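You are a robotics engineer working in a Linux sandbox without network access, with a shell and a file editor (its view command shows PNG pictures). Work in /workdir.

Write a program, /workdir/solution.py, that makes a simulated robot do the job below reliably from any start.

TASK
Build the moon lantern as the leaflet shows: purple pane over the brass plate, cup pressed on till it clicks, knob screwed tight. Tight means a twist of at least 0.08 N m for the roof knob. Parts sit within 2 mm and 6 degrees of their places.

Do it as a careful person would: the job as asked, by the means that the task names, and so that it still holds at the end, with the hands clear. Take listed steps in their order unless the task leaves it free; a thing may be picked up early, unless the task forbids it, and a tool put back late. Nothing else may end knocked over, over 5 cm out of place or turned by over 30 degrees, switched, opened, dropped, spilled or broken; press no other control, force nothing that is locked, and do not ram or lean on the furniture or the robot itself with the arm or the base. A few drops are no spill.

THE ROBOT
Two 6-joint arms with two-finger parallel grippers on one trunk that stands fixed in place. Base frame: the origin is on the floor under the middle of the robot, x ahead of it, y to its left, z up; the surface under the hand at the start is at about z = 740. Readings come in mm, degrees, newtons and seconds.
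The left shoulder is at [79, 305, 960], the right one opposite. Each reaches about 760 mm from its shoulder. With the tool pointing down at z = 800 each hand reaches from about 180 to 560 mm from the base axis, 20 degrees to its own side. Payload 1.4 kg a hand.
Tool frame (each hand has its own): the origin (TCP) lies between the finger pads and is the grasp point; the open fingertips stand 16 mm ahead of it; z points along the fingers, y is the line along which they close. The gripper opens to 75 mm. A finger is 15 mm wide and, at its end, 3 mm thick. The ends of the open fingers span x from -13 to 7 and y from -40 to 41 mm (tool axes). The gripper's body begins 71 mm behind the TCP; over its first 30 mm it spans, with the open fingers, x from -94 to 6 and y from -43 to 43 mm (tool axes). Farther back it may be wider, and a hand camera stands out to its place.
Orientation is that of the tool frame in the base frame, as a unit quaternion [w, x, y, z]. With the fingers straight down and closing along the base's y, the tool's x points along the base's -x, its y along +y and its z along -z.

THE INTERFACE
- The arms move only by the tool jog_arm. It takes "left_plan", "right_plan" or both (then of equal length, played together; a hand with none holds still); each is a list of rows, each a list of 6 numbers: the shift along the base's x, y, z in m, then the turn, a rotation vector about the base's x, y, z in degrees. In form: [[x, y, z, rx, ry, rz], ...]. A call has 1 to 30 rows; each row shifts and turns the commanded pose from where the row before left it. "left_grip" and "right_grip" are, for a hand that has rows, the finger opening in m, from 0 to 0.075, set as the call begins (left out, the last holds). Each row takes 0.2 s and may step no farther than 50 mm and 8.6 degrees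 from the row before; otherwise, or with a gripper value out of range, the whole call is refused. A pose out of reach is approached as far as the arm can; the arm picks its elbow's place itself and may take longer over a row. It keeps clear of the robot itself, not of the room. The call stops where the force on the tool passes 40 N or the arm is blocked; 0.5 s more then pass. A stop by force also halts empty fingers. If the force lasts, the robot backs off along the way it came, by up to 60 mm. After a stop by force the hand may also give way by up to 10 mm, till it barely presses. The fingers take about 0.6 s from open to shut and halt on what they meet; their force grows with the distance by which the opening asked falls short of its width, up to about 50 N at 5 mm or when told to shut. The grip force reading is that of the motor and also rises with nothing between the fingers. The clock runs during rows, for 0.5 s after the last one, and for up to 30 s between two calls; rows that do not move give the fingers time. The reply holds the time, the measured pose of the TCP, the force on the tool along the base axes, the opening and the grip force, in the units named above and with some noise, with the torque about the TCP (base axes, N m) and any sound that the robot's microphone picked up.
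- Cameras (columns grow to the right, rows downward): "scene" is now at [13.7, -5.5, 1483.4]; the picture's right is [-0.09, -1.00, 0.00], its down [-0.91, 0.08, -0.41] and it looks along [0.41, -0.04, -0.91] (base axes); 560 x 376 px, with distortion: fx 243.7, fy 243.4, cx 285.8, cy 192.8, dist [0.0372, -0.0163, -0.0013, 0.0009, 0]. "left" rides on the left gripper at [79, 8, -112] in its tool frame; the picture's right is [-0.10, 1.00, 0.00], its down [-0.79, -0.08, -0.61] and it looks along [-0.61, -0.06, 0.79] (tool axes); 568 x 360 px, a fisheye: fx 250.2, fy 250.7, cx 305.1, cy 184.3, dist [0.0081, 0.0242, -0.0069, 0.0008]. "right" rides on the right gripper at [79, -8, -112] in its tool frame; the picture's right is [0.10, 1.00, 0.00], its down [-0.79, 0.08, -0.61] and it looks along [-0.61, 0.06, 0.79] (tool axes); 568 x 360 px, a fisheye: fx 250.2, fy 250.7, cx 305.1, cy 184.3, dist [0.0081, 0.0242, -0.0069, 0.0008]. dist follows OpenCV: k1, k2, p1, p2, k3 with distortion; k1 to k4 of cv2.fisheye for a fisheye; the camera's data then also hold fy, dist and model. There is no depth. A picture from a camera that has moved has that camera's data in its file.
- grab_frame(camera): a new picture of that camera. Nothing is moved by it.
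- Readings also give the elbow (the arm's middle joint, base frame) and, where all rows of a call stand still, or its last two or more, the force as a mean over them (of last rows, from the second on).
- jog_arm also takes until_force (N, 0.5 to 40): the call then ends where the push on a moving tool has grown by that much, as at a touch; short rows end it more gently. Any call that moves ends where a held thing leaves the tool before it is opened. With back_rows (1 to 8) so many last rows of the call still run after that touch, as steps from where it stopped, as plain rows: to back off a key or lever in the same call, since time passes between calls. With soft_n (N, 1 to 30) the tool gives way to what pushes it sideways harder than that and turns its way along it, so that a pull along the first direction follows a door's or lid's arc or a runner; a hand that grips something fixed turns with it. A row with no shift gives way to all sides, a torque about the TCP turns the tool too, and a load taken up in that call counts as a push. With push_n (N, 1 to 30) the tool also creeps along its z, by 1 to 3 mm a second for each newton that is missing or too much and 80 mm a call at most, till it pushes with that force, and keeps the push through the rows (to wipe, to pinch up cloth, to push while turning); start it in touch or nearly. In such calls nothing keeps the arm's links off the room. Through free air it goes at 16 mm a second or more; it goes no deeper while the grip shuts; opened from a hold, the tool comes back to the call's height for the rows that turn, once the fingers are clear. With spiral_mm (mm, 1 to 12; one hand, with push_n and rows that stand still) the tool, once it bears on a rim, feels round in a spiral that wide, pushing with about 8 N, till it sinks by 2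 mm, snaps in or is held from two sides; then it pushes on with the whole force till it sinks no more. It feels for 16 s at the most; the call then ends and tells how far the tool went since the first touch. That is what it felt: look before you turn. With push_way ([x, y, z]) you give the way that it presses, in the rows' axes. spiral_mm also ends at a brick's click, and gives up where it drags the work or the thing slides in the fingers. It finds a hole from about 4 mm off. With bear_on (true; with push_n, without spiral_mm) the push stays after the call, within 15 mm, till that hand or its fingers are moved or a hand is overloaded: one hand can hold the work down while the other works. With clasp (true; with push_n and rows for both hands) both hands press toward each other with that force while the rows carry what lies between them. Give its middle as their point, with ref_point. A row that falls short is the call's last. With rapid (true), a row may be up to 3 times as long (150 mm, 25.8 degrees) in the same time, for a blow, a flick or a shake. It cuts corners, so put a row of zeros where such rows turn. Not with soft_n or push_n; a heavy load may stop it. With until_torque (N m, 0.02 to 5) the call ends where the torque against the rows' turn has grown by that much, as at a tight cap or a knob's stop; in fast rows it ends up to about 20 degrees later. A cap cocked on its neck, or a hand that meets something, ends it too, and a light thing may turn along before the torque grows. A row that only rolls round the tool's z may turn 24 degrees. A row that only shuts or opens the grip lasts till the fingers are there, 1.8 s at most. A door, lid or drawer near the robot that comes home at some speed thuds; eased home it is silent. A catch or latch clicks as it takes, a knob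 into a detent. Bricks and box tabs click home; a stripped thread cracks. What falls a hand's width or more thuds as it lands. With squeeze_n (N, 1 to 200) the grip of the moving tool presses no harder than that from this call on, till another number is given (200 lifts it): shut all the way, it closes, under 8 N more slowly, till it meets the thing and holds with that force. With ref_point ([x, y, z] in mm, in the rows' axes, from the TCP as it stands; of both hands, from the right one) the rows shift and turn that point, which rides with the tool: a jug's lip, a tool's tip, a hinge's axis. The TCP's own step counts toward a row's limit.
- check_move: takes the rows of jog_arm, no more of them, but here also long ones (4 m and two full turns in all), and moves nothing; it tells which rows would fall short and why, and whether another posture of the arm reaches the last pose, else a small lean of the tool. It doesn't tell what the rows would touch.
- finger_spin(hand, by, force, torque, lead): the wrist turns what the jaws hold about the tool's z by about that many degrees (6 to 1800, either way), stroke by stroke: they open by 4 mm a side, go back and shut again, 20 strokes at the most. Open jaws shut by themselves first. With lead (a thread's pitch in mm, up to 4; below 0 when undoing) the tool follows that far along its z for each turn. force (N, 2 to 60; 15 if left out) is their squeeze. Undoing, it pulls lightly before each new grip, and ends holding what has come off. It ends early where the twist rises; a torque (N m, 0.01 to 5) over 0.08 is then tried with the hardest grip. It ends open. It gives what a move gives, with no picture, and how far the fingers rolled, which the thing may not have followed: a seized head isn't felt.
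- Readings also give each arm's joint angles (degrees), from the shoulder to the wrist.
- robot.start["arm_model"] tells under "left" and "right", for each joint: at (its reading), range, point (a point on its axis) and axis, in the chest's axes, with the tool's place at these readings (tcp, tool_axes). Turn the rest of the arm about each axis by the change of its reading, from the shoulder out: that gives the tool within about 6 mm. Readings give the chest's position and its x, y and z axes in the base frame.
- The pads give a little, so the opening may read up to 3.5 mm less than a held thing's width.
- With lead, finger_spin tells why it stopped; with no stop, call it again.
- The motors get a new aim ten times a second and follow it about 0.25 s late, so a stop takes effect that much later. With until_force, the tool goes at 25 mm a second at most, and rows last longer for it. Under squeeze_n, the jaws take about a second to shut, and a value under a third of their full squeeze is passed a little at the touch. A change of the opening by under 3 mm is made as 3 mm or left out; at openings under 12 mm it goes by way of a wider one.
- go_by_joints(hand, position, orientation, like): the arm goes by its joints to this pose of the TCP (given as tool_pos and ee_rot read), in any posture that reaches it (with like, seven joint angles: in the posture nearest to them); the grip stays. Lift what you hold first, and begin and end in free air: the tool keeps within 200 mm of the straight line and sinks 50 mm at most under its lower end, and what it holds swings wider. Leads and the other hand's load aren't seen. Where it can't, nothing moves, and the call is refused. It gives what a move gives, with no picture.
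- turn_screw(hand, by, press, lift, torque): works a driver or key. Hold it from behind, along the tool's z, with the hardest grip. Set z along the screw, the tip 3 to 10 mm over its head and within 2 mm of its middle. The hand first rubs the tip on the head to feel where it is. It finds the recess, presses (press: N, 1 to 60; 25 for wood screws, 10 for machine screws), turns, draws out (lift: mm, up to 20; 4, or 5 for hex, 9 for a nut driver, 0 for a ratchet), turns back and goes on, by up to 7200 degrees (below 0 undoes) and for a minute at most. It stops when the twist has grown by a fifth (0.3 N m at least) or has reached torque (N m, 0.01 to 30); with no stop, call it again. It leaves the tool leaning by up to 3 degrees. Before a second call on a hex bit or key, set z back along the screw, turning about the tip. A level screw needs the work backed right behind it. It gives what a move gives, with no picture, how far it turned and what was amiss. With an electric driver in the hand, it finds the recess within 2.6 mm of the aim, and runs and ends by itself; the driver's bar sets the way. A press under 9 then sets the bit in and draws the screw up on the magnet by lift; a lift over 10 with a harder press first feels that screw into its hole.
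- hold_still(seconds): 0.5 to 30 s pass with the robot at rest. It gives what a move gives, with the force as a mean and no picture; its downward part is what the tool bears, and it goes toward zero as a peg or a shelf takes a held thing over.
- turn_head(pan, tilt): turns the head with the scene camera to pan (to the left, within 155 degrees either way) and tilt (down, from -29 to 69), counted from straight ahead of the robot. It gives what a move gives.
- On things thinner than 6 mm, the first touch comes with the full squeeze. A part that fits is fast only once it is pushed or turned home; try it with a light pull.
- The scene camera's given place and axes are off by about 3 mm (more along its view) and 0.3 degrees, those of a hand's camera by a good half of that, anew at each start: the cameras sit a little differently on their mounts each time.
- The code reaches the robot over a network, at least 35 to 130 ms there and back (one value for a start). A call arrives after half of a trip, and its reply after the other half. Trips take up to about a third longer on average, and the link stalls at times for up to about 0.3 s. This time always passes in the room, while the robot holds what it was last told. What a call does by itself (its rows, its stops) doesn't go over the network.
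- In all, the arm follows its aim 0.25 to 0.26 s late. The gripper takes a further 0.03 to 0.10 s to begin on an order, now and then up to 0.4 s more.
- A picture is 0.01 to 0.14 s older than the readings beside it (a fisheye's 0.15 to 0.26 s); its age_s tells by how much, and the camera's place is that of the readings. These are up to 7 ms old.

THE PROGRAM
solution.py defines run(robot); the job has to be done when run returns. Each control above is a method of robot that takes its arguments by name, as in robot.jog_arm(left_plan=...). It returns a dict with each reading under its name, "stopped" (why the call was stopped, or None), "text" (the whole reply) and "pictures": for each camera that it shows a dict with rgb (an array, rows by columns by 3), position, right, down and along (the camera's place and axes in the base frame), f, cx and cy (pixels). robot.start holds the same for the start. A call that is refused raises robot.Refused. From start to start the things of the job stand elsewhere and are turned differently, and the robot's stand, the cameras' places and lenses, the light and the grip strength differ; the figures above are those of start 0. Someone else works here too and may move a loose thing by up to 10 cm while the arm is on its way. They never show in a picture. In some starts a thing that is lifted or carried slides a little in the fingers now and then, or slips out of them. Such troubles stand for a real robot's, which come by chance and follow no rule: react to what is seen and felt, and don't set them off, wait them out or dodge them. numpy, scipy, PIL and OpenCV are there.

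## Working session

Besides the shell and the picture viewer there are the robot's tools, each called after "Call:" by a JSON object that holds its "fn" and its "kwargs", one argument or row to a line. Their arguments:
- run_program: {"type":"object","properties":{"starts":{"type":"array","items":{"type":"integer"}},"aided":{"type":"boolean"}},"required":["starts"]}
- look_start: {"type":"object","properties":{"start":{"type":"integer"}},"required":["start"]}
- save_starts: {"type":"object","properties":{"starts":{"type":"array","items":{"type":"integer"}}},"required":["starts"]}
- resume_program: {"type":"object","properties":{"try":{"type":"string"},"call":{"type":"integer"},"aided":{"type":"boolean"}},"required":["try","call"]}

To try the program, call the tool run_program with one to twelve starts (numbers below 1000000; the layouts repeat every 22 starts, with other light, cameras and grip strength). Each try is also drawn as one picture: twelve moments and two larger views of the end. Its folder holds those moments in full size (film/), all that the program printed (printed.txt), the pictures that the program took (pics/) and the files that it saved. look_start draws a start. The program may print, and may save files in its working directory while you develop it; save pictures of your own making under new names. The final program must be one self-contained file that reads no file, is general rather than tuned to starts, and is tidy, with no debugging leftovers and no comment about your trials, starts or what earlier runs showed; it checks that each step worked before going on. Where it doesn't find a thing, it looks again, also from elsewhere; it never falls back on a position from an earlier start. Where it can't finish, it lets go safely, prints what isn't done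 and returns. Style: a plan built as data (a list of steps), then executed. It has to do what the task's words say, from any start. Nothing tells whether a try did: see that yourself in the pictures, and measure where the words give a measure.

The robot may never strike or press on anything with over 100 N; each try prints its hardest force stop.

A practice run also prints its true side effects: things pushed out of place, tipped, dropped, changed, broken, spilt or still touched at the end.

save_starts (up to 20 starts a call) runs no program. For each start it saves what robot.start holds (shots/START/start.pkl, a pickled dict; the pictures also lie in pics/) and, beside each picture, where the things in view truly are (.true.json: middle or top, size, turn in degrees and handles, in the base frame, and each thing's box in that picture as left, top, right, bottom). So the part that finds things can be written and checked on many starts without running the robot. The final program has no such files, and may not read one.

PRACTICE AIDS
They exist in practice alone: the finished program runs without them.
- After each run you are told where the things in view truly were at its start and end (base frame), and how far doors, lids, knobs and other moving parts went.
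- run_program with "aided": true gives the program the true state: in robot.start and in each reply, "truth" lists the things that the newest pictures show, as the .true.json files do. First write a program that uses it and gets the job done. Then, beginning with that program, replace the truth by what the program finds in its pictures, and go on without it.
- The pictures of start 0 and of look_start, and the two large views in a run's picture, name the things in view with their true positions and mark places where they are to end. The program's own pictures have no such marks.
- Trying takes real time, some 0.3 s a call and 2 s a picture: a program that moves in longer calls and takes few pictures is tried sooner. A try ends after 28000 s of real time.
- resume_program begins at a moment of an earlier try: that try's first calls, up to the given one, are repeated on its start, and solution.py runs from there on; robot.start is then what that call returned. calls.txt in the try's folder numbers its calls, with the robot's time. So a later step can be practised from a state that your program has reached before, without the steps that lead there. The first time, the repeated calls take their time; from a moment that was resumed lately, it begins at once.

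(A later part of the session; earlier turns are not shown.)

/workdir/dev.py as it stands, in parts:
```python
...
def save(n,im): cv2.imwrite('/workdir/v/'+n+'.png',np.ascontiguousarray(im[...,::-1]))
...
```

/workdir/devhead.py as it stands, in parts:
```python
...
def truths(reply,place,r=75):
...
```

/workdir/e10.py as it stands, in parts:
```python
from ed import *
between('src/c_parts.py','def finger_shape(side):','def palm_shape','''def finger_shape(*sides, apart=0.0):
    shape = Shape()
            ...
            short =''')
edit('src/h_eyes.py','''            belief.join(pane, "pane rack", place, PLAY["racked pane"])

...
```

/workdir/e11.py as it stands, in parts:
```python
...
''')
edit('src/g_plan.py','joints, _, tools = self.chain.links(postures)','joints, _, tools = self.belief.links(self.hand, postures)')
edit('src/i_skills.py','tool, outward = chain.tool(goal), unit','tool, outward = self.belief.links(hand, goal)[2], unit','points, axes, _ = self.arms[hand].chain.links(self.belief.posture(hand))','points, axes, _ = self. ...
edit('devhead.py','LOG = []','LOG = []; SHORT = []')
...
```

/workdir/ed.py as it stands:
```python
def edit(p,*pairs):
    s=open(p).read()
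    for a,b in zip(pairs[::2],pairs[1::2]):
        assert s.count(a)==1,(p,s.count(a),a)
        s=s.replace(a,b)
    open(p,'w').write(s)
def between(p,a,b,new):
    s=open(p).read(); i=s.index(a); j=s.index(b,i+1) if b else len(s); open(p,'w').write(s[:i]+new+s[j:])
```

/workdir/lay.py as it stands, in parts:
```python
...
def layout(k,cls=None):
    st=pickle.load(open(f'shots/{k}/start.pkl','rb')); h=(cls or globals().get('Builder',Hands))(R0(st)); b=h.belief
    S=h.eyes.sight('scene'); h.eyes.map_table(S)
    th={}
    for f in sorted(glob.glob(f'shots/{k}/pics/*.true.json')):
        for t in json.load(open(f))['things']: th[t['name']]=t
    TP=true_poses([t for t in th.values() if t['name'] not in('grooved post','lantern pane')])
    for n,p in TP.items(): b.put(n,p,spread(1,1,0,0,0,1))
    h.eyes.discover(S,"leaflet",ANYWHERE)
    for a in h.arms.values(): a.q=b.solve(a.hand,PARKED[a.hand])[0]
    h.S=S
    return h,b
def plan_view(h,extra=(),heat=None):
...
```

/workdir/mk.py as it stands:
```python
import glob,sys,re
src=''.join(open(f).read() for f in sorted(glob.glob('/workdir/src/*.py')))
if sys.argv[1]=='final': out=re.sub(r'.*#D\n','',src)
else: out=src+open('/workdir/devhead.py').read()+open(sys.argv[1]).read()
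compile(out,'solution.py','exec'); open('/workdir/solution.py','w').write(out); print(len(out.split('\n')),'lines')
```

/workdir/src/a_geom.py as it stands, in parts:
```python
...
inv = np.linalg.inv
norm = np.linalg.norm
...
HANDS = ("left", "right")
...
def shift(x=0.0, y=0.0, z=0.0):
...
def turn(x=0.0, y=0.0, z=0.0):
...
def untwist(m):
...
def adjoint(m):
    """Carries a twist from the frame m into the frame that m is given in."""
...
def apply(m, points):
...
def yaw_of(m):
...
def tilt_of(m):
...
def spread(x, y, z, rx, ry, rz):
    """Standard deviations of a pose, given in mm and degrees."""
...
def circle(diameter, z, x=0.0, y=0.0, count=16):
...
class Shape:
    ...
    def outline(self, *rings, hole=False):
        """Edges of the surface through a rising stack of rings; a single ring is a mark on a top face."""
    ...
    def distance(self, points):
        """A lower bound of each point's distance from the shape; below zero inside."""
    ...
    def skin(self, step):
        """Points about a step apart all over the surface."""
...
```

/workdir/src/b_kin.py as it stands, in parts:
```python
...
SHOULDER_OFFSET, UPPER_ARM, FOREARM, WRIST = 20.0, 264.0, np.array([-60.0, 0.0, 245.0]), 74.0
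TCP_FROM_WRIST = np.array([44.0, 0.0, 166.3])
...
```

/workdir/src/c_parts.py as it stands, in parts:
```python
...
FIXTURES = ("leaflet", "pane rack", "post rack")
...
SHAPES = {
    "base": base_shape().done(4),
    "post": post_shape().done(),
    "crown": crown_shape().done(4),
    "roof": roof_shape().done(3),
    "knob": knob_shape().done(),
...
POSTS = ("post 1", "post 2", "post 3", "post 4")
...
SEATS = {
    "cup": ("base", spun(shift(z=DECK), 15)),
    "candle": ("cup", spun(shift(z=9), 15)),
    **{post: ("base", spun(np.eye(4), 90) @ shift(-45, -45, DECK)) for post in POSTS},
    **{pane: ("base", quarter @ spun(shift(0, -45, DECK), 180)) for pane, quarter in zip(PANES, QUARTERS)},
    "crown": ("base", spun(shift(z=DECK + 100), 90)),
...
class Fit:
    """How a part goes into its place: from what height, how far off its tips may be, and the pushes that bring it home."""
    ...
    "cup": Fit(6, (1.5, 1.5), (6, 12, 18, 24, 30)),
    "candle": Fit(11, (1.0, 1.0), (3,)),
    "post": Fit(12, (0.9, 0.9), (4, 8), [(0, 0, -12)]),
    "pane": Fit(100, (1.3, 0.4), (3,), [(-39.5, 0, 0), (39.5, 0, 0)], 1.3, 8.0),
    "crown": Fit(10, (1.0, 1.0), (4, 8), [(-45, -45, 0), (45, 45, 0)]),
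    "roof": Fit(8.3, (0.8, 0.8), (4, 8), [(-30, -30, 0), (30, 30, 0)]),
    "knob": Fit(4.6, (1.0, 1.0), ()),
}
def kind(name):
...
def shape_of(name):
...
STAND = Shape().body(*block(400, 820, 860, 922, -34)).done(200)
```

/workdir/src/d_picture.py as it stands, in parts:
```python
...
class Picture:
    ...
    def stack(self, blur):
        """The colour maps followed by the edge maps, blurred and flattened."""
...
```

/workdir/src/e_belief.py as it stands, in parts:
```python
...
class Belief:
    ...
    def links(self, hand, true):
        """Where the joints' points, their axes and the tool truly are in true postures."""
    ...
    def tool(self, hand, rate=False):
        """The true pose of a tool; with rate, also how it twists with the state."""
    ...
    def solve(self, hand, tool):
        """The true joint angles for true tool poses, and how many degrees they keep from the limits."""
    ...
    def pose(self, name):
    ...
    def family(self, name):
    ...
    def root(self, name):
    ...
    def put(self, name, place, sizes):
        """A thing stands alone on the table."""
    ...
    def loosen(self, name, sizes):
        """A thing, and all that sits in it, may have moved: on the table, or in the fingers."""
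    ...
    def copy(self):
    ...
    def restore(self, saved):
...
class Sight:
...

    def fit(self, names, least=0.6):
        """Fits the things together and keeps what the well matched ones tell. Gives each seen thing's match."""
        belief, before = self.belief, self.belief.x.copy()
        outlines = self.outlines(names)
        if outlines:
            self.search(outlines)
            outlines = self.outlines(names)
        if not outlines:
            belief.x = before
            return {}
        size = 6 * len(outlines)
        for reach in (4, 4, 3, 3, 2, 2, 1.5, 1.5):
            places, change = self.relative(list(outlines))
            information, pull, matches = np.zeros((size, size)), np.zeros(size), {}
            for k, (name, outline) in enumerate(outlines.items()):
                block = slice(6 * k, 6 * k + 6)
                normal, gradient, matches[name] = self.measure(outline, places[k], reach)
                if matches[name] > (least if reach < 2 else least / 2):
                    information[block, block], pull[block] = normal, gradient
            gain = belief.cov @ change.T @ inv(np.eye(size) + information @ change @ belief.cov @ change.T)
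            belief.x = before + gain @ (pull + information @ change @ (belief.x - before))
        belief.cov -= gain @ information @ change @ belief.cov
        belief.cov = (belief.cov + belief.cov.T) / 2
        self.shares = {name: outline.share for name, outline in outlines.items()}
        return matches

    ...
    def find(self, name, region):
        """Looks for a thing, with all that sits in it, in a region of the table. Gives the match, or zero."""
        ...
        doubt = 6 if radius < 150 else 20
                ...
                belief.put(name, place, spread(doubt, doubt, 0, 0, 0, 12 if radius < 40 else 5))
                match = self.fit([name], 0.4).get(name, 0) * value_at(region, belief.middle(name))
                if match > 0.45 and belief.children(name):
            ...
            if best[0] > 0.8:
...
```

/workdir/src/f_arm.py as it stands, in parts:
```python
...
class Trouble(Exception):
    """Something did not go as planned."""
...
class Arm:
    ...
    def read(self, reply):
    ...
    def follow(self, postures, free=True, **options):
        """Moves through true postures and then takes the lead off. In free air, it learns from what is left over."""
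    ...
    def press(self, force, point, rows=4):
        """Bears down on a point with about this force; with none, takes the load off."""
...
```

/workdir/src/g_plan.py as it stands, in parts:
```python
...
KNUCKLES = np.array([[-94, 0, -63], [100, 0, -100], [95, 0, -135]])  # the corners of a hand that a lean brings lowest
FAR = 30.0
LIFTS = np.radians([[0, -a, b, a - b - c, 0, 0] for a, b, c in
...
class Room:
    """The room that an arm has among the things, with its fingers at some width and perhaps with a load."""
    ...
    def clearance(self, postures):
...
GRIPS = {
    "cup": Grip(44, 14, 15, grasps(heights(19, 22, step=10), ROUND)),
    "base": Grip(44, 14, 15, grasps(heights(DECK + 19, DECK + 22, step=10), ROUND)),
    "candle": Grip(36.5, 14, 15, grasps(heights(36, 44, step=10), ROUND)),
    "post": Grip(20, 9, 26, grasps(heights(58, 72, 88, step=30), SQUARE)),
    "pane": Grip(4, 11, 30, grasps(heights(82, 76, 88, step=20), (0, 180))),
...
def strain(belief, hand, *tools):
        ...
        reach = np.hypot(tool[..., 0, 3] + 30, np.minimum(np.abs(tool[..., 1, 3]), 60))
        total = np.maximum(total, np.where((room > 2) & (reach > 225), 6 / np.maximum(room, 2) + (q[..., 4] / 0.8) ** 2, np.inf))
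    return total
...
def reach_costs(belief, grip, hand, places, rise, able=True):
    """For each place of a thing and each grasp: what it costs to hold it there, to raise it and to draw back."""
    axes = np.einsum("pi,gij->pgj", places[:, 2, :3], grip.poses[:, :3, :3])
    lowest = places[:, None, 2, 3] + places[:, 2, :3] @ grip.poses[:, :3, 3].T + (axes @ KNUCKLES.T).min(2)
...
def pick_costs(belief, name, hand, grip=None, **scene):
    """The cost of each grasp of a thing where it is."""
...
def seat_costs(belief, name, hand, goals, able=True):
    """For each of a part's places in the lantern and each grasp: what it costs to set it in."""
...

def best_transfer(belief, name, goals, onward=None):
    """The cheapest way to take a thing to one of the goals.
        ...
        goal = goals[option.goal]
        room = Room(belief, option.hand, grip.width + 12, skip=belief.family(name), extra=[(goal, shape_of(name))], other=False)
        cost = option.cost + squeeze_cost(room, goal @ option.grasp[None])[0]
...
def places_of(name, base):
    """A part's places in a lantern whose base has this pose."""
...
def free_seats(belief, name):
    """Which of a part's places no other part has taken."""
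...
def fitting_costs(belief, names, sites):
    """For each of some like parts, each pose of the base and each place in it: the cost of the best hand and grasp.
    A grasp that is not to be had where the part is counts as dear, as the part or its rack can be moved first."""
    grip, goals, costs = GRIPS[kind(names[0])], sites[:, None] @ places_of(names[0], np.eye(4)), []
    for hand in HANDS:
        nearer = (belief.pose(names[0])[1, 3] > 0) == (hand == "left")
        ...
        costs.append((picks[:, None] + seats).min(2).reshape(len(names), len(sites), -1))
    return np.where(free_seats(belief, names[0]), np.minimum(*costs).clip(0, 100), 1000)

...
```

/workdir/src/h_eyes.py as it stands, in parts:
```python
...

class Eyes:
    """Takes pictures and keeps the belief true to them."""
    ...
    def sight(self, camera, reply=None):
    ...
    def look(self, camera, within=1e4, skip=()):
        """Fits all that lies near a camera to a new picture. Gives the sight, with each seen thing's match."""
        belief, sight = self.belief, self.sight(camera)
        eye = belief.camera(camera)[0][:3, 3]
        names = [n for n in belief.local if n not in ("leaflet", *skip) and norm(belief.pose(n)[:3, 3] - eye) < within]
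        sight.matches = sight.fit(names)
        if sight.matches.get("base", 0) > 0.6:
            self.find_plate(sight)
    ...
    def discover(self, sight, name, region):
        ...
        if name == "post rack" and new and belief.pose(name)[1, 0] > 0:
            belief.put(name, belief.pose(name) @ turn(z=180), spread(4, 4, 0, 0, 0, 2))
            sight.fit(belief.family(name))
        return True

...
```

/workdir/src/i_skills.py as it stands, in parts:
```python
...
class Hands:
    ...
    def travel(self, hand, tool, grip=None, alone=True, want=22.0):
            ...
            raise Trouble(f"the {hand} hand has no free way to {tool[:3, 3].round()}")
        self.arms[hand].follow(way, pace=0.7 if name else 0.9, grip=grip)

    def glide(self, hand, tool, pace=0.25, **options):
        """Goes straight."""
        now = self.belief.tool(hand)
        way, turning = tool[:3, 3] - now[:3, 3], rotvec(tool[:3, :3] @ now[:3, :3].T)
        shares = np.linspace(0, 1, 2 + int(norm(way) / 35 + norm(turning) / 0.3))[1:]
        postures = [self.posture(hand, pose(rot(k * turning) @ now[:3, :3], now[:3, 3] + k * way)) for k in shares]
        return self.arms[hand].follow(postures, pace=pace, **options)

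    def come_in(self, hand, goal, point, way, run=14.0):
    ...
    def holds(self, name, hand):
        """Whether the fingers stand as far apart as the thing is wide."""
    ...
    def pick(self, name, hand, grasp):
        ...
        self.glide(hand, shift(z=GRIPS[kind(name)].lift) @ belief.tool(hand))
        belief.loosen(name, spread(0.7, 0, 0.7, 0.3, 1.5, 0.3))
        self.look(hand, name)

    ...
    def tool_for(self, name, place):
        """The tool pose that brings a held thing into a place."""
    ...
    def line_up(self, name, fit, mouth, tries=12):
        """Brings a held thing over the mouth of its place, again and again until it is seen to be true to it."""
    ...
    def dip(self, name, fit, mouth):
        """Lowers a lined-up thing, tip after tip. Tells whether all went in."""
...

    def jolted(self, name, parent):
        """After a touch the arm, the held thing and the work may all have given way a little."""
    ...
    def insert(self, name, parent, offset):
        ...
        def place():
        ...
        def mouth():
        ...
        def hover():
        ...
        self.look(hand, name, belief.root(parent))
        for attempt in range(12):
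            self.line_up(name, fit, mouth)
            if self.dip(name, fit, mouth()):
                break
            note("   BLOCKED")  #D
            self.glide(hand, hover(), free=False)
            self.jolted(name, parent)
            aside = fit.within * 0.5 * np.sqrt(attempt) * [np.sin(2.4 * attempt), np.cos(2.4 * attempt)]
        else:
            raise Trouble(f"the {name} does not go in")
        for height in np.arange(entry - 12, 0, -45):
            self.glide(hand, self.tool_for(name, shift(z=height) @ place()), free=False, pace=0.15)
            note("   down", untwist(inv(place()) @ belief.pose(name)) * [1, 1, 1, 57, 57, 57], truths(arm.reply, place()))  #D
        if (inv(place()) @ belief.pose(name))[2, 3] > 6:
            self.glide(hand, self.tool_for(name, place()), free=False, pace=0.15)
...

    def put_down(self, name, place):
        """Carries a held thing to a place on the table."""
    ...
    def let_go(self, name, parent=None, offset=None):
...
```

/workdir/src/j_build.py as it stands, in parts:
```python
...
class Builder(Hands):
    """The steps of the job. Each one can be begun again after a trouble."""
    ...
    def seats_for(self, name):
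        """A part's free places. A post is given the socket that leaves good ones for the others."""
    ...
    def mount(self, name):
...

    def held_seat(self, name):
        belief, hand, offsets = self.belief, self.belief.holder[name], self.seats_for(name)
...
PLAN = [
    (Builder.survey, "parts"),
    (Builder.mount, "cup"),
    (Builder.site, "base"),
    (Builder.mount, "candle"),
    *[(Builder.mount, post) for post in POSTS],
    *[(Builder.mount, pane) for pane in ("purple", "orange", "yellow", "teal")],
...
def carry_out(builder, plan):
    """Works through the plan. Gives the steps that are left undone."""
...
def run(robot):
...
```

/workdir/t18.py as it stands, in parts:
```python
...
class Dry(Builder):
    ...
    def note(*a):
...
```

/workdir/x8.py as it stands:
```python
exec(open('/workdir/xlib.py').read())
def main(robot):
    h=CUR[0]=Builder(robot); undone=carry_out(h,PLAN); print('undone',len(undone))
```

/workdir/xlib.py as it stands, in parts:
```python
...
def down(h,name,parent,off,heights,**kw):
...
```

View /workdir/v/a.png

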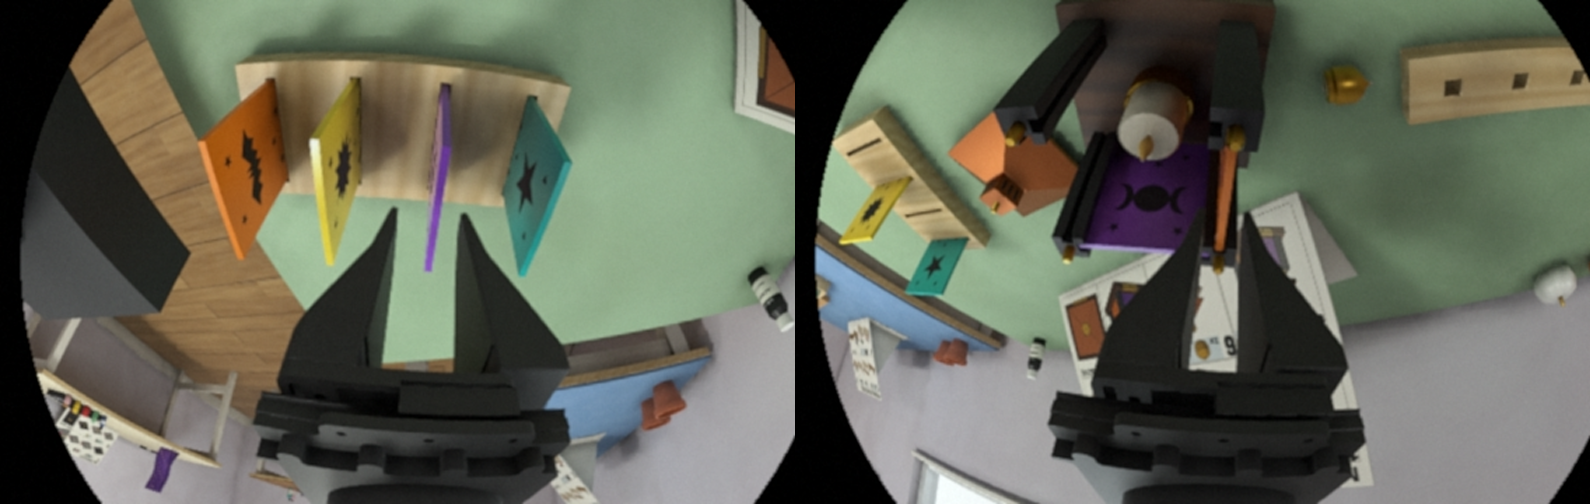

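```bash
cd /workdir && python - <<'E'
from ed import *
between('src/e_belief.py','        bias = np.hypot(0.12, 0.3','        damp = inv(','''        pixel, view = outline.pixel_mm.mean(), middle - inv(place)[:3, 3]
        lever = np.sqrt(((outline.points - middle) ** 2).sum(1).mean())
        bias, coarse = np.hypot(0.12, 0.3 * pixel), max(1, pixel / 0.8) ** 1.5  # blur and shadows falsify depth and tilt most
        depth, roll = coarse * 0.25 * pixel * norm(view) / lever, 0.6 * bias / lever
        axes = np.linalg.svd(view[None])[2].T
        carry = adjoint(pose(axes, middle)) * [np.hypot(bias, depth), bias, bias, roll, coarse * roll, coarse * roll]
''')
E
python t28.py 2>&1 | cut -c1-170 | tail -25
```

```text
007_start22 7.1s pane:7 post:7 roof:7 base:9 crow:8 cup:9 cand:7 knob:8 order oypt min pane rack 0.76
007_start23 7.9s pane:14 post:16 roof:16 base:17 crow:17 cup:16 cand:17 knob:18 order oypt min pane rack 0.6
007_start24 6.7s pane:12 post:9 roof:8 base:9 crow:7 cup:10 cand:10 knob:10 order oypt min post rack 0.77
007_start25 4.9s pane:5 post:5 roof:4 base:5 crow:7 cup:8 cand:5 knob:14 order oypt min pane rack 0.69
007_start26 4.1s pane:6 post:8 roof:6 base:7 crow:7 cup:9 cand:9 knob:13 order oypt min yellow 0.82
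007_start27 7.7s pane:11 post:14 roof:13 base:14 crow:14 cup:13 cand:14 knob:15 order oypt min pane rack 0.64
007_start28 6.6s pane:3 post:7 roof:4 base:6 crow:7 cup:7 cand:7 knob:7 order oypt min pane rack 0.68
007_start29 6.2s pane:12 post:14 roof:13 base:14 crow:18 cup:15 cand:17 knob:17 order oypt min post rack 0.71
007_start30 7.4s pane:13 post:15 roof:14 base:15 crow:15 cup:19 cand:15 knob:17 order oypt min pane rack 0.7
007_start31 5.9s pane:9 post:13 roof:12 base:14 crow:13 cup:11 cand:14 knob:11 order oypt min pane rack 0.68
007_start32 6.9s pane:19 post:14 roof:17 base:15 crow:14 cup:16 cand:16 knob:15 order oypt min pane rack 0.68
028_start1 5.3s pane:5 post:? roof:7 base:7 crow:7 cup:6 cand:8 knob:8 order oypt min pane rack 0.55
028_start2 6.8s pane:8 post:? roof:7 base:9 crow:9 cup:8 cand:11 knob:10 order oypt min post rack 0.75
028_start3 6.9s pane:16 post:? roof:15 base:16 crow:14 cup:14 cand:15 knob:21 order oypt min pane rack 0.67
028_start4 6.5s pane:7 post:? roof:7 base:9 crow:9 cup:11 cand:12 knob:15 order oypt min pane rack 0.78
029_start3 6.7s pane:11 post:? roof:9 base:10 crow:9 cup:9 cand:9 knob:18 order oypt min pane rack 0.69
029_start5 11.9s pane:16 post:MISSING roof:16 base:17 crow:17 cup:16 cand:14 knob:20 order oypt min pane rack 0.61
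029_start6 7.2s pane:13 post:? roof:17 base:20 crow:20 cup:20 cand:20 knob:19 order oypt min pane rack 0.64
029_start7 9.9s pane:12 post:? roof:13 base:12 crow:13 cup:16 cand:13 knob:13 order oypt min pane rack 0.74
```

```bash
cd /workdir && python - <<'E'
from ed import *
edit('src/e_belief.py','''    def fit(self, names, least=0.6):
        """Fits the things together and keeps what the well matched ones tell. Gives each seen thing's match."""
''','''    def fit(self, names, least=0.6, guessed=False):
        """Fits the things together and keeps what the well matched ones tell. Gives each seen thing's match."""
''','''        size = 6 * len(outlines)
        for reach in''','''        if guessed:  # a place guessed from this very picture says nothing about the camera
            belief.loosen(names[0], spread(40, 40, 0, 0, 0, 0))
        size = 6 * len(outlines)
        for reach in''','self.fit([name], 0.4).get','self.fit([name], 0.4, guessed=True).get')
edit('src/h_eyes.py','''            belief.put(name, belief.pose(name) @ turn(z=180), spread(4, 4, 0, 0, 0, 2))
            sight.fit(belief.family(name))
''','''            belief.put(name, belief.pose(name) @ turn(z=180), spread(2, 2, 0, 0, 0, 1))
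            sight.fit(belief.family(name), guessed=True)
''')
E
python t28.py 2>&1 | cut -c1-170 | tail -25
```

```text
007_start22 9.0s pane:4 post:1 roof:4 base:3 crow:2 cup:4 cand:1 knob:0 order oypt min pane rack 0.73
007_start23 8.5s pane:1 post:10 roof:8 base:9 crow:10 cup:9 cand:10 knob:10 order oypt min pane rack 0.78
007_start24 7.0s pane:2 post:1 roof:1 base:0 crow:0 cup:1 cand:1 knob:0 order oypt min candle 0.78
007_start25 8.0s pane:6 post:3 roof:7 base:6 crow:3 cup:4 cand:4 knob:10 order oypt min pane rack 0.69
007_start26 5.8s pane:3 post:3 roof:3 base:2 crow:2 cup:2 cand:2 knob:10 order oypt min yellow 0.83
007_start27 7.8s pane:5 post:7 roof:2 base:3 crow:5 cup:4 cand:7 knob:7 order oypt min pane rack 0.74
007_start28 7.5s pane:7 post:5 roof:3 base:5 crow:5 cup:5 cand:5 knob:4 order oypt min pane rack 0.7
007_start29 9.4s pane:12 post:6 roof:3 base:5 crow:8 cup:5 cand:6 knob:7 order oypt min post rack 0.72
007_start30 8.3s pane:0 post:1 roof:1 base:1 crow:2 cup:2 cand:3 knob:2 order oypt min pane rack 0.78
007_start31 8.1s pane:1 post:3 roof:1 base:2 crow:3 cup:2 cand:3 knob:1 order oypt min pane rack 0.74
007_start32 8.5s pane:5 post:4 roof:3 base:4 crow:4 cup:4 cand:5 knob:4 order oypt min pane rack 0.79
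028_start1 7.4s pane:6 post:? roof:6 base:5 crow:3 cup:4 cand:2 knob:4 order oypt min pane rack 0.56
028_start2 6.8s pane:2 post:? roof:2 base:4 crow:5 cup:3 cand:7 knob:6 order oypt min post rack 0.77
028_start3 7.5s pane:4 post:? roof:3 base:3 crow:3 cup:3 cand:3 knob:13 order oypt min pane rack 0.73
028_start4 5.8s pane:2 post:? roof:1 base:0 crow:2 cup:1 cand:4 knob:2 order oypt min pane rack 0.82
029_start3 7.7s pane:4 post:? roof:0 base:1 crow:1 cup:2 cand:1 knob:13 order oypt min pane rack 0.76
029_start5 10.8s pane:6 post:? roof:3 base:1 crow:2 cup:3 cand:2 knob:2 order oypt min pane rack 0.75
029_start6 6.0s pane:9 post:? roof:8 base:9 crow:9 cup:11 cand:8 knob:7 order oypt min pane rack 0.66
029_start7 9.2s pane:8 post:? roof:5 base:5 crow:6 cup:5 cand:5 knob:6 order oypt min roof 0.76
```

```bash
cd /workdir && sed -i 's/    for a in h.arms.values(): a.q=b.solve/    for a in h.arms.values(): a.q=a.aim=b.solve/' lay.py && cat > t30.py <<'E'
import sys; ks=sys.argv[1:]; sys.argv=['x','-1']
src=open('t18.py').read().split('for k in map')[0]; exec(src)
k=int(ks[0]); h,b=layout(k,Dry); h.homes={r:b.pose(r) for r in FIXTURES[1:]}; h.robot.Refused=Trouble
try: carry_out(h,PLAN[1:-2])
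except SystemExit: print('FAILED')
save('a',cv2.resize(plan_view(h),None,fx=1.5,fy=1.5))
n=next((p for p in POSTS if b.root(p)!='base'),None)
if n:
    print(n,b.pose('base')[:3,3],yaw_of(b.pose('base'))); print(fitting_costs(b,[p for p in POSTS if b.root(p)!='base'],b.pose('base')[None])[:,0])
    for hand in HANDS:
        pc=pick_costs(b,n,hand); goals=places_of(n,b.pose('base')); sc=seat_costs(b,n,hand,goals)+pc; g=GRIPS['post']
        for j,goal in enumerate(goals):
            ok=np.flatnonzero(np.isfinite(sc[j]))
            if len(ok):
                room=Room(b,hand,g.width+12,skip=[n],extra=[(goal,shape_of(n))],other=False)
                cl=room.clearance(b.solve(hand,goal@g.poses[ok])[0]); print(hand,j,goal[:2,3],len(ok),np.sort(cl)[::-1][:5])
E
python t30.py 5 2>&1 | cut -c1-200 | tail -30
```

```text
PLAN cup 2.11 left 20.0
SITE 347.84 46.59 [375.0, -90.0, 740.0] -178.0
RELAY roof 3.22 right [376.0, -492.0, 740.0] beat inf
PLAN candle 1.29 left 20.0
PLAN post 1 inf None None
NUDGE post rack 5.63 [0.3, -20.0, 0.0, 0.0, 0.0, -11.9]
slide 2.4 left post 3
PLAN post 1 3.05 left 30.0
PLAN post 2 inf None None
NUDGE post rack 0.0 [0.0, 0.0, 0.0, 0.0, 0.0, -0.0]
TROUBLE the post 2 is out of reach 
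mount post 2: the post 2 is out of reach
FAILED
post 2 [375. -90. 740.] -178.00000000000003
[[1000.      1.76    2.12   11.45]
 [1000.      1.39   10.57    3.2 ]
 [1000.      1.17    1.66   11.45]]
left 1 [328.46 -46.6 ] 12 [6. 6. 6. 6. 6.]
left 2 [ 331.6  -136.54] 12 [6.   3.53 3.53 3.53 0.25]
```

```bash
cd /workdir && cat >> t30.py <<'E'
    print(h.seats_for(n)[:,:2,3]); print(best_transfer(b,n,b.pose('base')@h.seats_for(n)).cost)
    goals=b.pose('base')@h.seats_for(n); pc=pick_costs(b,n,'left'); tot=pc+seat_costs(b,n,'left',goals,np.isfinite(pc)); print(np.sort(tot.ravel())[:5])
    ok=np.flatnonzero(np.isfinite(tot[0])); room=Room(b,'left',32,skip=[n],extra=[(goals[0],shape_of(n))],other=False)
    for back in (0,30): print(room.clearance(b.solve('left',goals[0]@g.poses[ok]@shift(z=-back))[0]))
E
python t30.py 5 2>&1 | cut -c1-200 | tail -5
```

```text
[[45. 45.]]
inf
[2.12 2.59 3.1  3.21 3.58]
[ 3.53  0.25 -0.53  6.    3.53 -2.66 -2.56 -3.5   3.53 -3.13 -4.22 -4.14]
[-11.46 -20.14 -21.73 -12.58 -11.46 -22.4  -23.76 -25.72  -1.6  -22.4  -25.43 -26.6 ]
```

```bash
cd /workdir && awk '/MARK mount post 1/,/MARK mount post 2/' runs/028_start1/notes.txt | cut -c1-190
```

```text
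[111] ==== MARK mount post 1 cpu 36
[111] PLAN post 2 1.55 left 10.0
[111] travel left [473.0,258.0,902.0] 1 0
[113] pick post 2 [1.0,-0.9,-1.2]
[116]   at [-0.6,0.7,-0.4]
[118]   width 19.2
[120] travel left [307.0,45.0,863.0] 2 0
[122]      low: base 0.61
[123]     line [[0.7,-0.4]] [4.8]
[124]      low: base 0.57
[124]     line [[0.0,0.3]] [4.3]
[125]      dip [[0.1,0.2]] [-2.2]
[126]      dip [[-0.2,0.3]] [-5.7]
[128]    press 4 [-1.9,-3.6,11.4,-0.8,0.5,-0.2] base(337,-3,754/172/0) post(296,49,823/-98/1)
[129]    press 8 [-2.4,-3.7,11.2,-0.8,0.5,-0.2] base(337,-3,754/172/0) post(296,49,823/-98/1)
[133]      low: base 0.58
[133]    after [-0.0,0.1,0.0,-0.0,-0.0,0.0] base(337,-3,754/172/0)
[133] ==== MARK mount post 2 cpu 38
```

```bash
cd /workdir
python - <<'E'
from ed import *
between('src/h_eyes.py','        sight.matches = sight.fit(names)\n','        if sight.matches.get("base"','''        before = belief.copy()
        sight.matches = sight.fit(names)
        for root in sorted({belief.root(name) for name, match in sight.matches.items() if match < 0.6}):
            after, family = belief.copy(), [name for name in belief.family(root) if name in sight.matches]
            belief.restore(before)
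            belief.loosen(root, SLIPPED if root in belief.holder else PUSHED)
            loosened, matches = belief.copy(), sight.fit(names)
            was, now = (np.mean([m.get(name, 0) for name in family] or [0]) for m in (sight.matches, matches))
            if now > max(was + 0.1, 0.66):
                note("     SHIFTED", root, was, now)  #D
                before, sight.matches = loosened, matches
            else:
                belief.restore(after)
''')
edit('src/h_eyes.py','''class Eyes:''','''SLIPPED, PUSHED = spread(5, 0.5, 5, 2, 10, 2), spread(8, 8, 0, 0, 0, 5)


class Eyes:''','''        """Fits all that lies near a camera to a new picture. Gives the sight, with each seen thing's match."""''',
'''        """Fits all that lies near a camera to a new picture. Gives the sight, with each seen thing's match.

        What matches badly may have slid in the fingers or been pushed, and is looked for more widely."""''')
between('src/i_skills.py','        for attempt in range(12):\n            self.line_up','    def put_down','''        for attempt in range(12):
            self.line_up(name, fit, mouth)
            if self.dip(name, fit, mouth()) and self.push_home(name, fit, place()):
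                break
            note("   BLOCKED")  #D
            self.glide(hand, hover(), free=False)
            self.jolted(name, parent)
            aside = fit.within * 0.5 * np.sqrt(attempt) * [np.sin(2.4 * attempt), np.cos(2.4 * attempt)]
        else:
            raise Trouble(f"the {name} does not go in")
        self.let_go(name, parent, offset)
        note("   after", truths(arm.reply, place()))  #D

''')
edit('src/i_skills.py','''    def jolted(self''','''    def push_home(self, name, fit, place):
        """Takes a thing that has entered its place all the way down. Tells whether it got there."""
        belief, hand = self.belief, self.belief.holder[name]
        arm = self.arms[hand]

        def height():
            return (inv(place) @ belief.pose(name))[2, 3]

        for level in np.linspace(fit.entry - 12, 3, 3) if fit.entry > 20 else ():
            self.glide(hand, self.tool_for(name, shift(z=level) @ place), free=False, pace=0.15)
            note("   down", untwist(inv(place) @ belief.pose(name)) * [1, 1, 1, 57, 57, 57], truths(arm.reply, place))  #D
        for force in fit.forces:
            clicked = "snap" in arm.press(force, place[:3, 3])["text"]
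            note("   press", force, untwist(inv(place) @ belief.pose(name)) * [1, 1, 1, 57, 57, 57], truths(arm.reply, place))  #D
            if clicked or name != "cup" and height() < 0.7:
                return True
        return name != "cup" and height() < 2.5

    def jolted(self''')
edit('src/c_parts.py','''Fit(11, (1.0, 1.0), (3,))''','''Fit(11, (1.0, 1.0), (3, 3, 5))''','''(0.9, 0.9), (4, 8), [(0''','''(0.9, 0.9), (4, 4, 8), [(0''','''(1.3, 0.4), (3,),''','''(1.3, 0.4), (3, 3, 5),''',
'''(1.0, 1.0), (4, 8), [(-45''','''(1.0, 1.0), (4, 4, 8), [(-45''','''(0.8, 0.8), (4, 8), [(-30''','''(0.8, 0.8), (4, 4, 8), [(-30''','''(1.0, 1.0), ()),''','''(1.0, 1.0), (2, 2)),''')
edit('src/i_skills.py','''        self.arms[hand].follow(way, pace=0.7 if name else 0.9, grip=grip)
''','''        self.arms[hand].follow(way, pace=0.7 if name else 0.9, grip=grip)
        if name:
            self.carried(name)

    def carried(self, name):
        """A thing may slide in the fingers on its way, or out of them."""
        if not self.holds(name, self.belief.holder[name]):
            raise Trouble(f"the {name} has slipped out")
        self.belief.loosen(name, spread(1, 0, 1, 0.3, 2, 0.3))
''','''        belief.loosen(name, spread(0.7, 0, 0.7, 0.3, 1.5, 0.3))
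''','''        self.carried(name)
''')
edit('src/j_build.py','''    def held_seat(self''','''    def raise_post(self, _):
        """Of the posts that are left, sets the one whose socket the others would hem in most."""
        belief = self.belief
        left, sockets = [post for post in POSTS if belief.root(post) != "base"], places_of(POSTS[0], belief.pose("base"))

        def urgency(post):
            if post in belief.holder:
                return np.inf
            goals = belief.pose("base") @ self.seats_for(post)
            others = [(socket, SHAPES["post"]) for socket in sockets if norm(socket - goals[0]) > 10]
            return min(best_transfer(belief, post, goals, extra=others).cost, 100) - min(best_transfer(belief, post, goals).cost, 50)

        if left:
            self.mount(max(left, key=urgency))

    def held_seat(self''','''    *[(Builder.mount, post) for post in POSTS],''','''    *[(Builder.raise_post, "post")] * 4,''')
edit('src/g_plan.py','''def best_transfer(belief, name, goals, onward=None):''','''def best_transfer(belief, name, goals, onward=None, extra=()):''','''extra=[(goal, shape_of(name))], other=False)''','''extra=[(goal, shape_of(name)), *extra], other=False)''')
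E
timeout 560 python t18.py 3 5 7 12 13 0 2>&1 | cut -c1-420
```

```text
3 26s cu:2.2l <SITE 139.7 19.5 [315,-30,740] 179.0> ca:1.5l po:1.7l po:1.3l po:1.4l po:1.4l pu:1.5r or:1.3r ye:1.5r te:1.3r cr:2.2l ro:2.1r kn:3.2l
raise_post post: the post 2 is out of reach
5 34s cu:2.1l <SITE 347.8 46.6 [375,-90,740] -178.0> <RELAY roof 3.2 right [376,-492,740] beat inf> ca:1.3l po:inf- <NUDGE post rack 5.6 [0,-20,0,0,0,-12]> <slide 2.4 left post 3> po:3.1l po:inf- <NUDGE post rack 0.0 [0,0,0,0,0,0]> <TROUBLE the post 2 is out of reach > FAILED
7 33s cu:3.6r <SITE 248.9 49.1 [420,30,740] 93.0> ca:1.7l po:1.5l po:1.4l po:1.3l po:1.9l pu:4.4r <NUDGE pane rack 12.4 [5,-38,0,0,0,-23]> <RELAY roof 3.8 right [424,-540,740] beat inf> <slide 1.9 right orange> pu:4.2r or:3.0r ye:4.3r te:2.0r cr:2.5l ro:2.5r kn:inf- <RELAY knob 5.0 left [367,-181,754] beat inf> kn:2.9r
12 40s cu:3.2r <SITE 336.2 44.4 [420,-30,740] 92.0> <RELAY crown 4.0 left [428,528,740] beat inf> ca:inf- <RELAY candle inf None None beat inf> <NUDGE post rack 32.3 [-38,0,0,0,0,-12]> <slide 2.2 left post 2> ca:3.9l po:1.9l po:1.6l po:3.6l po:1.7l pu:2.9r <NUDGE pane rack 8.4 [-1,-38,0,0,0,0]> <slide 1.5 right orange> pu:2.9r or:1.9r ye:1.9r te:1.6r cr:2.5l ro:4.0r kn:3.4l
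13 35s cu:2.6l <SITE 46.5 32.4 [315,-10,740] -92.0> <RELAY crown 4.0 left [480,572,740] beat inf> ca:1.0l po:1.3l po:1.4l po:1.3l po:1.5l pu:1.3r or:1.4r ye:inf- <NUDGE pane rack 7.5 [14,-35,0,0,0,0]> <slide 1.7 right teal> ye:2.0r te:1.6r cr:2.3l ro:2.0r kn:3.1l
0 31s cu:2.0r <SITE 24.2 19.5 [300,-30,740] 95.0> ca:1.1l po:1.5l po:1.4l po:1.3l po:1.3l pu:1.5r or:1.4r ye:1.3r te:1.3r cr:2.2l ro:1.9r kn:3.1l
```

```bash
cd /workdir && python t30.py 5 2>&1 | cut -c1-200 | tail -14; python - <<'E'
from lay import *
ims=[]
for k in (5,7,12,13):
    h,b=layout(k); im=plan_view(h)
    for y in (300,-300): cv2.circle(im,(int((660-y)/2)-40+20-0,0),1,(0,0,0),1)
    ims.append(im)
save('b',np.vstack([np.hstack(ims[:2]),np.hstack(ims[2:])]))
E
```

```text
TROUBLE the post 2 is out of reach 
raise_post post: the post 2 is out of reach
FAILED
post 2 [375. -90. 740.] -178.00000000000003
[[1000.      1.76    2.12   11.45]
 [1000.      1.39   10.57    3.2 ]
 [1000.      1.17    1.66   11.45]]
left 1 [328.46 -46.6 ] 12 [6. 6. 6. 6. 6.]
left 2 [ 331.6  -136.54] 12 [6.   3.53 3.53 3.53 0.25]
[[45. 45.]]
inf
[2.12 2.59 3.1  3.21 3.58]
[ 3.53  0.25 -0.53  6.    3.53 -2.66 -2.56 -3.5   3.53 -3.13 -4.22 -4.14]
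[-11.46 -20.14 -21.73 -12.58 -11.46 -22.4  -23.76 -25.72  -1.6  -22.4  -25.43 -26.6 ]
```

View /workdir/v/b.png

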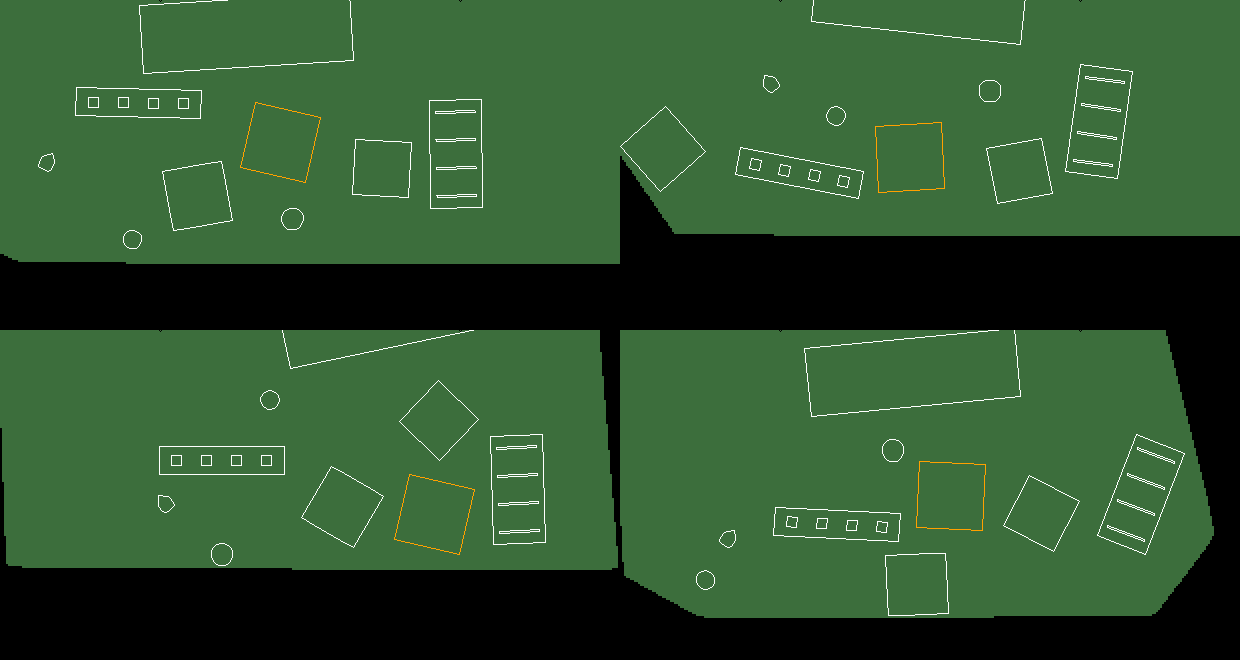

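```bash
cd /workdir && cat >> t30.py <<'E'
    q=b.solve('left',goals[0]@g.poses[ok]@shift(z=-30))[0]; allb=list(zip(['stand']+[m for m in b.local if m!=n]+['goal'],room.bodies,room.backs))
    print('lean',[round(180-tilt_of(p)) for p in g.poses[ok]],g.poses[ok][:,2,3],np.degrees(q[0]))
    for nm,body,back in allb:
        room.bodies,room.backs=[body],[back]; c=room.clearance(q)
        if c.min()<5: print(nm,c)
E
python t30.py 5 2>&1 | cut -c1-200 | tail -5
```

```text
[2.12 2.59 3.1  3.21 3.58]
[ 3.53  0.25 -0.53  6.    3.53 -2.66 -2.56 -3.5   3.53 -3.13 -4.22 -4.14]
[-11.46 -20.14 -21.73 -12.58 -11.46 -22.4  -23.76 -25.72  -1.6  -22.4  -25.43 -26.6 ]
lean [30, 40, 45, 50, 30, 40, 45, 50, 30, 40, 45, 50] [58. 58. 58. 58. 72. 72. 72. 72. 88. 88. 88. 88.] [-64.19  50.23  63.96  53.12 -26.52 -63.18]
stand [-11.46 -20.14 -21.73 -12.58 -11.46 -22.4  -23.76 -25.72  -1.6  -22.4  -25.43 -26.6 ]
```

```bash
cd /workdir && python - <<'E'
from ed import *
edit('src/g_plan.py','''        total = np.maximum(total, np.where((room > 2) & (reach > 225), 6''','''        wrist = tool[..., :3, 3] - tool[..., :3, :3] @ TCP_FROM_WRIST
        pitch = q[..., 1:4].sum(-1)
        behind = wrist[..., ::2] - WRIST * np.stack([np.sin(pitch) * np.cos(q[..., 0]), np.cos(pitch)], -1)
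        over_stand = np.minimum(*[(point - STAND.box[1, ::2]).max(-1) for point in (wrist[..., ::2], behind)])
        total = np.maximum(total, np.where((room > 2) & (reach > 225) & (over_stand > 50), 6''')
E
timeout 570 python t18.py 5 7 12 13 1 2 4 6 8 2>&1 | cut -c1-420 > o1.txt & cd /workdir; timeout 570 python t18.py 9 10 11 14 15 16 17 18 19 20 21 2>&1 | cut -c1-420 > o2.txt; wait; cat o1.txt o2.txt | sed -e 's/ [a-z][a-z]:[12]\.[0-9][lr]//g'
```

```text
raise_post post: the post 2 is out of reach
5 39s <SITE 347.8 46.6 [375,-90,740] -178.0> <RELAY roof 3.2 right [376,-492,740] beat inf> po:inf- <NUDGE post rack 5.6 [0,-20,0,0,0,-12]> <slide 2.4 left post 3> po:3.1l po:inf- <NUDGE post rack 0.0 [0,0,0,0,0,0]> <TROUBLE the post 2 is out of reach > FAILED
7 34s cu:3.6r <SITE 248.9 49.1 [420,30,740] 93.0> pu:4.4r <NUDGE pane rack 12.4 [5,-38,0,0,0,-23]> <RELAY roof 3.8 right [424,-540,740] beat inf> <slide 1.9 right orange> pu:4.2r or:3.0r ye:4.3r kn:inf- <RELAY knob 5.0 left [367,-181,754] beat inf>
12 45s cu:3.2r <SITE 336.2 44.4 [420,-30,740] 92.0> <RELAY crown 4.0 left [428,528,740] beat inf> ca:inf- <RELAY candle inf None None beat inf> <NUDGE post rack 32.3 [-38,0,0,0,0,-12]> <slide 2.2 left post 2> ca:3.9l po:3.6l <NUDGE pane rack 8.4 [-1,-38,0,0,0,0]> <slide 1.5 right orange> ro:4.0r kn:3.4l
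13 31s <SITE 46.5 32.4 [315,-10,740] -92.0> <RELAY crown 4.0 left [480,572,740] beat inf> ye:inf- <NUDGE pane rack 7.5 [14,-35,0,0,0,0]> <slide 1.7 right teal> kn:3.1l
1 24s <SITE 33.7 21.6 [330,-10,740] -173.0> kn:3.1l
2 26s <SITE 17.1 17.1 [347,-39,740] 171.0>
4 24s <SITE 25.3 22.1 [330,-10,740] 171.0> po:4.5l
6 25s <SITE 38.7 19.9 [315,-50,740] 91.0> kn:3.2l
8 24s cu:3.6r <SITE 242.8 27.2 [375,-10,740] 85.0> <RELAY roof 5.1 left [468,636,740] beat inf> kn:inf- <RELAY knob 5.9 left [303,-205,754] beat inf> kn:3.0r
9 35s <SITE 43.6 25.3 [375,-10,740] -93.0> kn:inf- <RELAY knob 11.9 left [324,-206,754] beat inf> kn:4.4r
```

```bash
cd /workdir && cat o2.txt | cut -c1-100; cat >> t30.py <<'E'
    for qq in q[[0,3,8]]:
        j,_,t=b.links('left',qq); pts=apply(t,room.skin); d=STAND.distance(pts); print('skin',d.min(),room.skin[d.argmin()],'joints',j[2:5].round())
E
python t30.py 5 2>&1 | cut -c1-200 | tail -9
```

```text
9 35s cu:2.2r <SITE 43.6 25.3 [375,-10,740] -93.0> ca:1.1l po:1.5l po:2.0l po:1.6l po:1.8l pu:1.4r o
skin -7.459254055946417 [ 110.99   -4.72 -124.41] joints [[ 155.   99. 1128.]
 [ 264. -124. 1084.]
 [ 272. -139. 1012.]]
skin -8.57859476137196 [  82.62   24.57 -144.04] joints [[ 125.  103. 1144.]
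 [ 201. -119. 1050.]
 [ 210. -141.  980.]]
skin 2.3995755097390656 [ 104.5    -5.35 -115.97] joints [[ 154.  102. 1132.]
 [ 263. -124. 1114.]
 [ 272. -139. 1042.]]
```

```bash
cd /workdir && python - <<'E'
from ed import *
edit('src/g_plan.py','''        wrist = tool[..., :3, 3] - tool[..., :3, :3] @ TCP_FROM_WRIST
        pitch = q[..., 1:4].sum(-1)
        behind = wrist[..., ::2] - WRIST * np.stack([np.sin(pitch) * np.cos(q[..., 0]), np.cos(pitch)], -1)
        over_stand = np.minimum(*[(point - STAND.box[1, ::2]).max(-1) for point in (wrist[..., ::2], behind)])
''','''        over_stand = ((tool[..., ::2, :] @ BULGES.T).swapaxes(-1, -2) - STAND.box[1, ::2]).max(-1).min(-1)
''','(over_stand > 50)','(over_stand > 30)','''FAR = 30.0''','''BULGES = np.array([[90, 0, -125, 1], [-20, 0, -190, 1], [-70, 0, -190, 1]])  # the camera and the wrist
FAR = 30.0''')
E
timeout 100 python -X faulthandler -c "
import faulthandler,sys; faulthandler.dump_traceback_later(80); sys.argv=['x','10']; exec(open('t18.py').read())" 2>&1 | cut -c1-300 | head -14 & timeout 100 python t18.py 5 | cut -c1-500; wait
```

```text
5 38s cu:2.1l <SITE 347.8 47.8 [390,-30,740] -163.0> <RELAY roof 3.3 right [376,-492,740] beat inf> ca:1.2l po:inf- <NUDGE post rack 5.8 [1,-38,0,0,0,-12]> <slide 2.4 left post 3> po:2.4l po:2.2l po:2.5l po:1.4l pu:1.6r <NUDGE pane rack 6.8 [0,0,0,0,0,-23]> <slide 1.6 right orange> pu:1.5r or:1.5r ye:3.6r te:1.6r cr:2.3l ro:2.0r kn:inf- <RELAY knob 4.2 left [321,341,754] beat inf> kn:2.7l
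```

```bash
cd /workdir && /usr/bin/time -v timeout 100 python t18.py 10 2>&1 | grep -v "^\s\(Page\|Swaps\|File\|Socket\|Signals\|Average\|Vol\|Invol\|Major\|Minor\)" | cut -c1-400 | head -20; free -m
```

```text
bash: line 200: /usr/bin/time: No such file or directory
               total        used        free      shared  buff/cache   available
Mem:            3984         312        3688          13         204        3672
Swap:              0           0           0
```

```bash
cd /workdir && python - <<'E' 2>&1 | cut -c1-400 | tail
import sys,resource,subprocess
r=subprocess.run([sys.executable,'t18.py','10'],capture_output=True,text=True); print(r.returncode,r.stdout,r.stderr[-800:]); print('maxrss MB',resource.getrusage(resource.RUSAGE_CHILDREN).ru_maxrss/1024)
E
```

```text
0 10 28s cu:1.8r <SITE 18.8 18.8 [349,-140,740] -164.0> ca:1.4l po:1.6l po:1.5l po:3.3l po:2.6l pu:1.3r or:1.4r ye:2.0r te:1.3r cr:2.2r ro:2.2r kn:2.7l
 
maxrss MB 2011.8984375
```

```bash
cd /workdir && python - <<'E'
from ed import *
edit('src/g_plan.py','''    axes = np.einsum("pi,gij->pgj"''','''    if len(places) > 100:
        return np.vstack([reach_costs(belief, grip, hand, places[k:k + 100], rise, able) for k in range(0, len(places), 100)])
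    axes = np.einsum("pi,gij->pgj"''','''    grip, goals, costs = GRIPS[kind(names[0])], sites[:, None] @ places_of(names[0], np.eye(4)), []
''','''    step = 1 + len(SEATS[names[0]][1]) // 8
    grip, goals, costs = GRIPS[kind(names[0])], sites[:, None] @ places_of(names[0], np.eye(4))[::step], []
''','''np.where(free_seats(belief, names[0]), np''','''np.where(free_seats(belief, names[0])[::step], np''')
E
python - <<'E' 2>&1 | cut -c1-400 | tail
import sys,resource,subprocess
r=subprocess.run([sys.executable,'t18.py','10'],capture_output=True,text=True); print(r.returncode,r.stdout,r.stderr[-800:]); print('maxrss MB',resource.getrusage(resource.RUSAGE_CHILDREN).ru_maxrss/1024)
E
cat > t31.py <<'E'
import tracemalloc,sys; sys.argv=['x','-1']
exec(open('t18.py').read().split('for k in map')[0])
import resource
print('import',resource.getrusage(0).ru_maxrss/1024)
h,b=layout(10,Dry); print('layout',resource.getrusage(0).ru_maxrss/1024); h.homes={r:b.pose(r) for r in FIXTURES[1:]}
import cProfile,pstats
h.mount('cup'); print('cup',resource.getrusage(0).ru_maxrss/1024)
p=cProfile.Profile(); p.runcall(h.site,'base'); print('site',resource.getrusage(0).ru_maxrss/1024); pstats.Stats(p).sort_stats('cumtime').print_stats(12)
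E
python t31.py | cut -c1-150 | grep -v '^$' | head -24
```

```text
0 10 13s cu:1.8r <SITE 18.9 18.9 [349,-140,740] -164.0> ca:1.4l po:1.6l po:1.5l po:3.3l po:2.6l pu:1.3r or:1.4r ye:2.0r te:1.3r cr:2.2r ro:2.2r kn:2.7l
 
maxrss MB 213.36328125
import 97.140625
layout 192.82421875
PLAN cup 1.75 right 10.0
cup 192.9765625
SITE 18.94 18.94 [349.0, -140.0, 740.0] -164.0
site 213.51953125
         277633 function calls (277084 primitive calls) in 6.598 seconds
   Ordered by: cumulative time
   List reduced from 173 to 12 due to restriction <12>
   ncalls  tottime  percall  cumtime  percall filename:lineno(function)
        1    0.000    0.000    6.598    6.598 /workdir/src/j_build.py:129(site)
        1    0.003    0.003    6.496    6.496 /workdir/src/g_plan.py:333(lantern_sites)
        1    0.000    0.000    5.975    5.975 /workdir/src/g_plan.py:312(building_costs)
        9    0.005    0.001    5.974    0.664 /workdir/src/g_plan.py:297(fitting_costs)
   192/46    0.341    0.002    5.209    0.113 /workdir/src/g_plan.py:149(reach_costs)
       18    0.000    0.000    5.179    0.288 /workdir/src/g_plan.py:171(seat_costs)
      560    0.559    0.001    4.554    0.008 /workdir/src/g_plan.py:132(strain)
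     1334    0.355    0.000    3.349    0.003 /workdir/src/e_belief.py:77(solve)
     1334    1.395    0.001    2.332    0.002 /workdir/src/b_kin.py:57(solve)
     9296    1.823    0.000    1.823    0.000 {method 'reduce' of 'numpy.ufunc' objects}
     2668    0.448    0.000    1.077    0.000 /workdir/src/b_kin.py:75(room)
     4972    0.006    0.000    1.027    0.000 {method 'min' of 'numpy.ndarray' objects}
```

```bash
cd /workdir && cat > rs.sh <<'E'
#!/bin/bash
# rs.sh run : short report
for d in runs/$1*; do echo "== $d"; grep -v "    line\|     dip" $d/notes.txt | grep "TROUBLE\|SITE\|NUDGE\|RELAY\|LOCATED\|SHIFTED\|BLOCKED\|>>\|Error\|slid\|Traceback" | sed -e 's/np.float64//g' | cut -c1-${2:-130} | head -${3:-14}; grep MARK $d/notes.txt | tail -1; done
E
chmod +x rs.sh; python mk.py x8.py
```

```text
2291 lines
```

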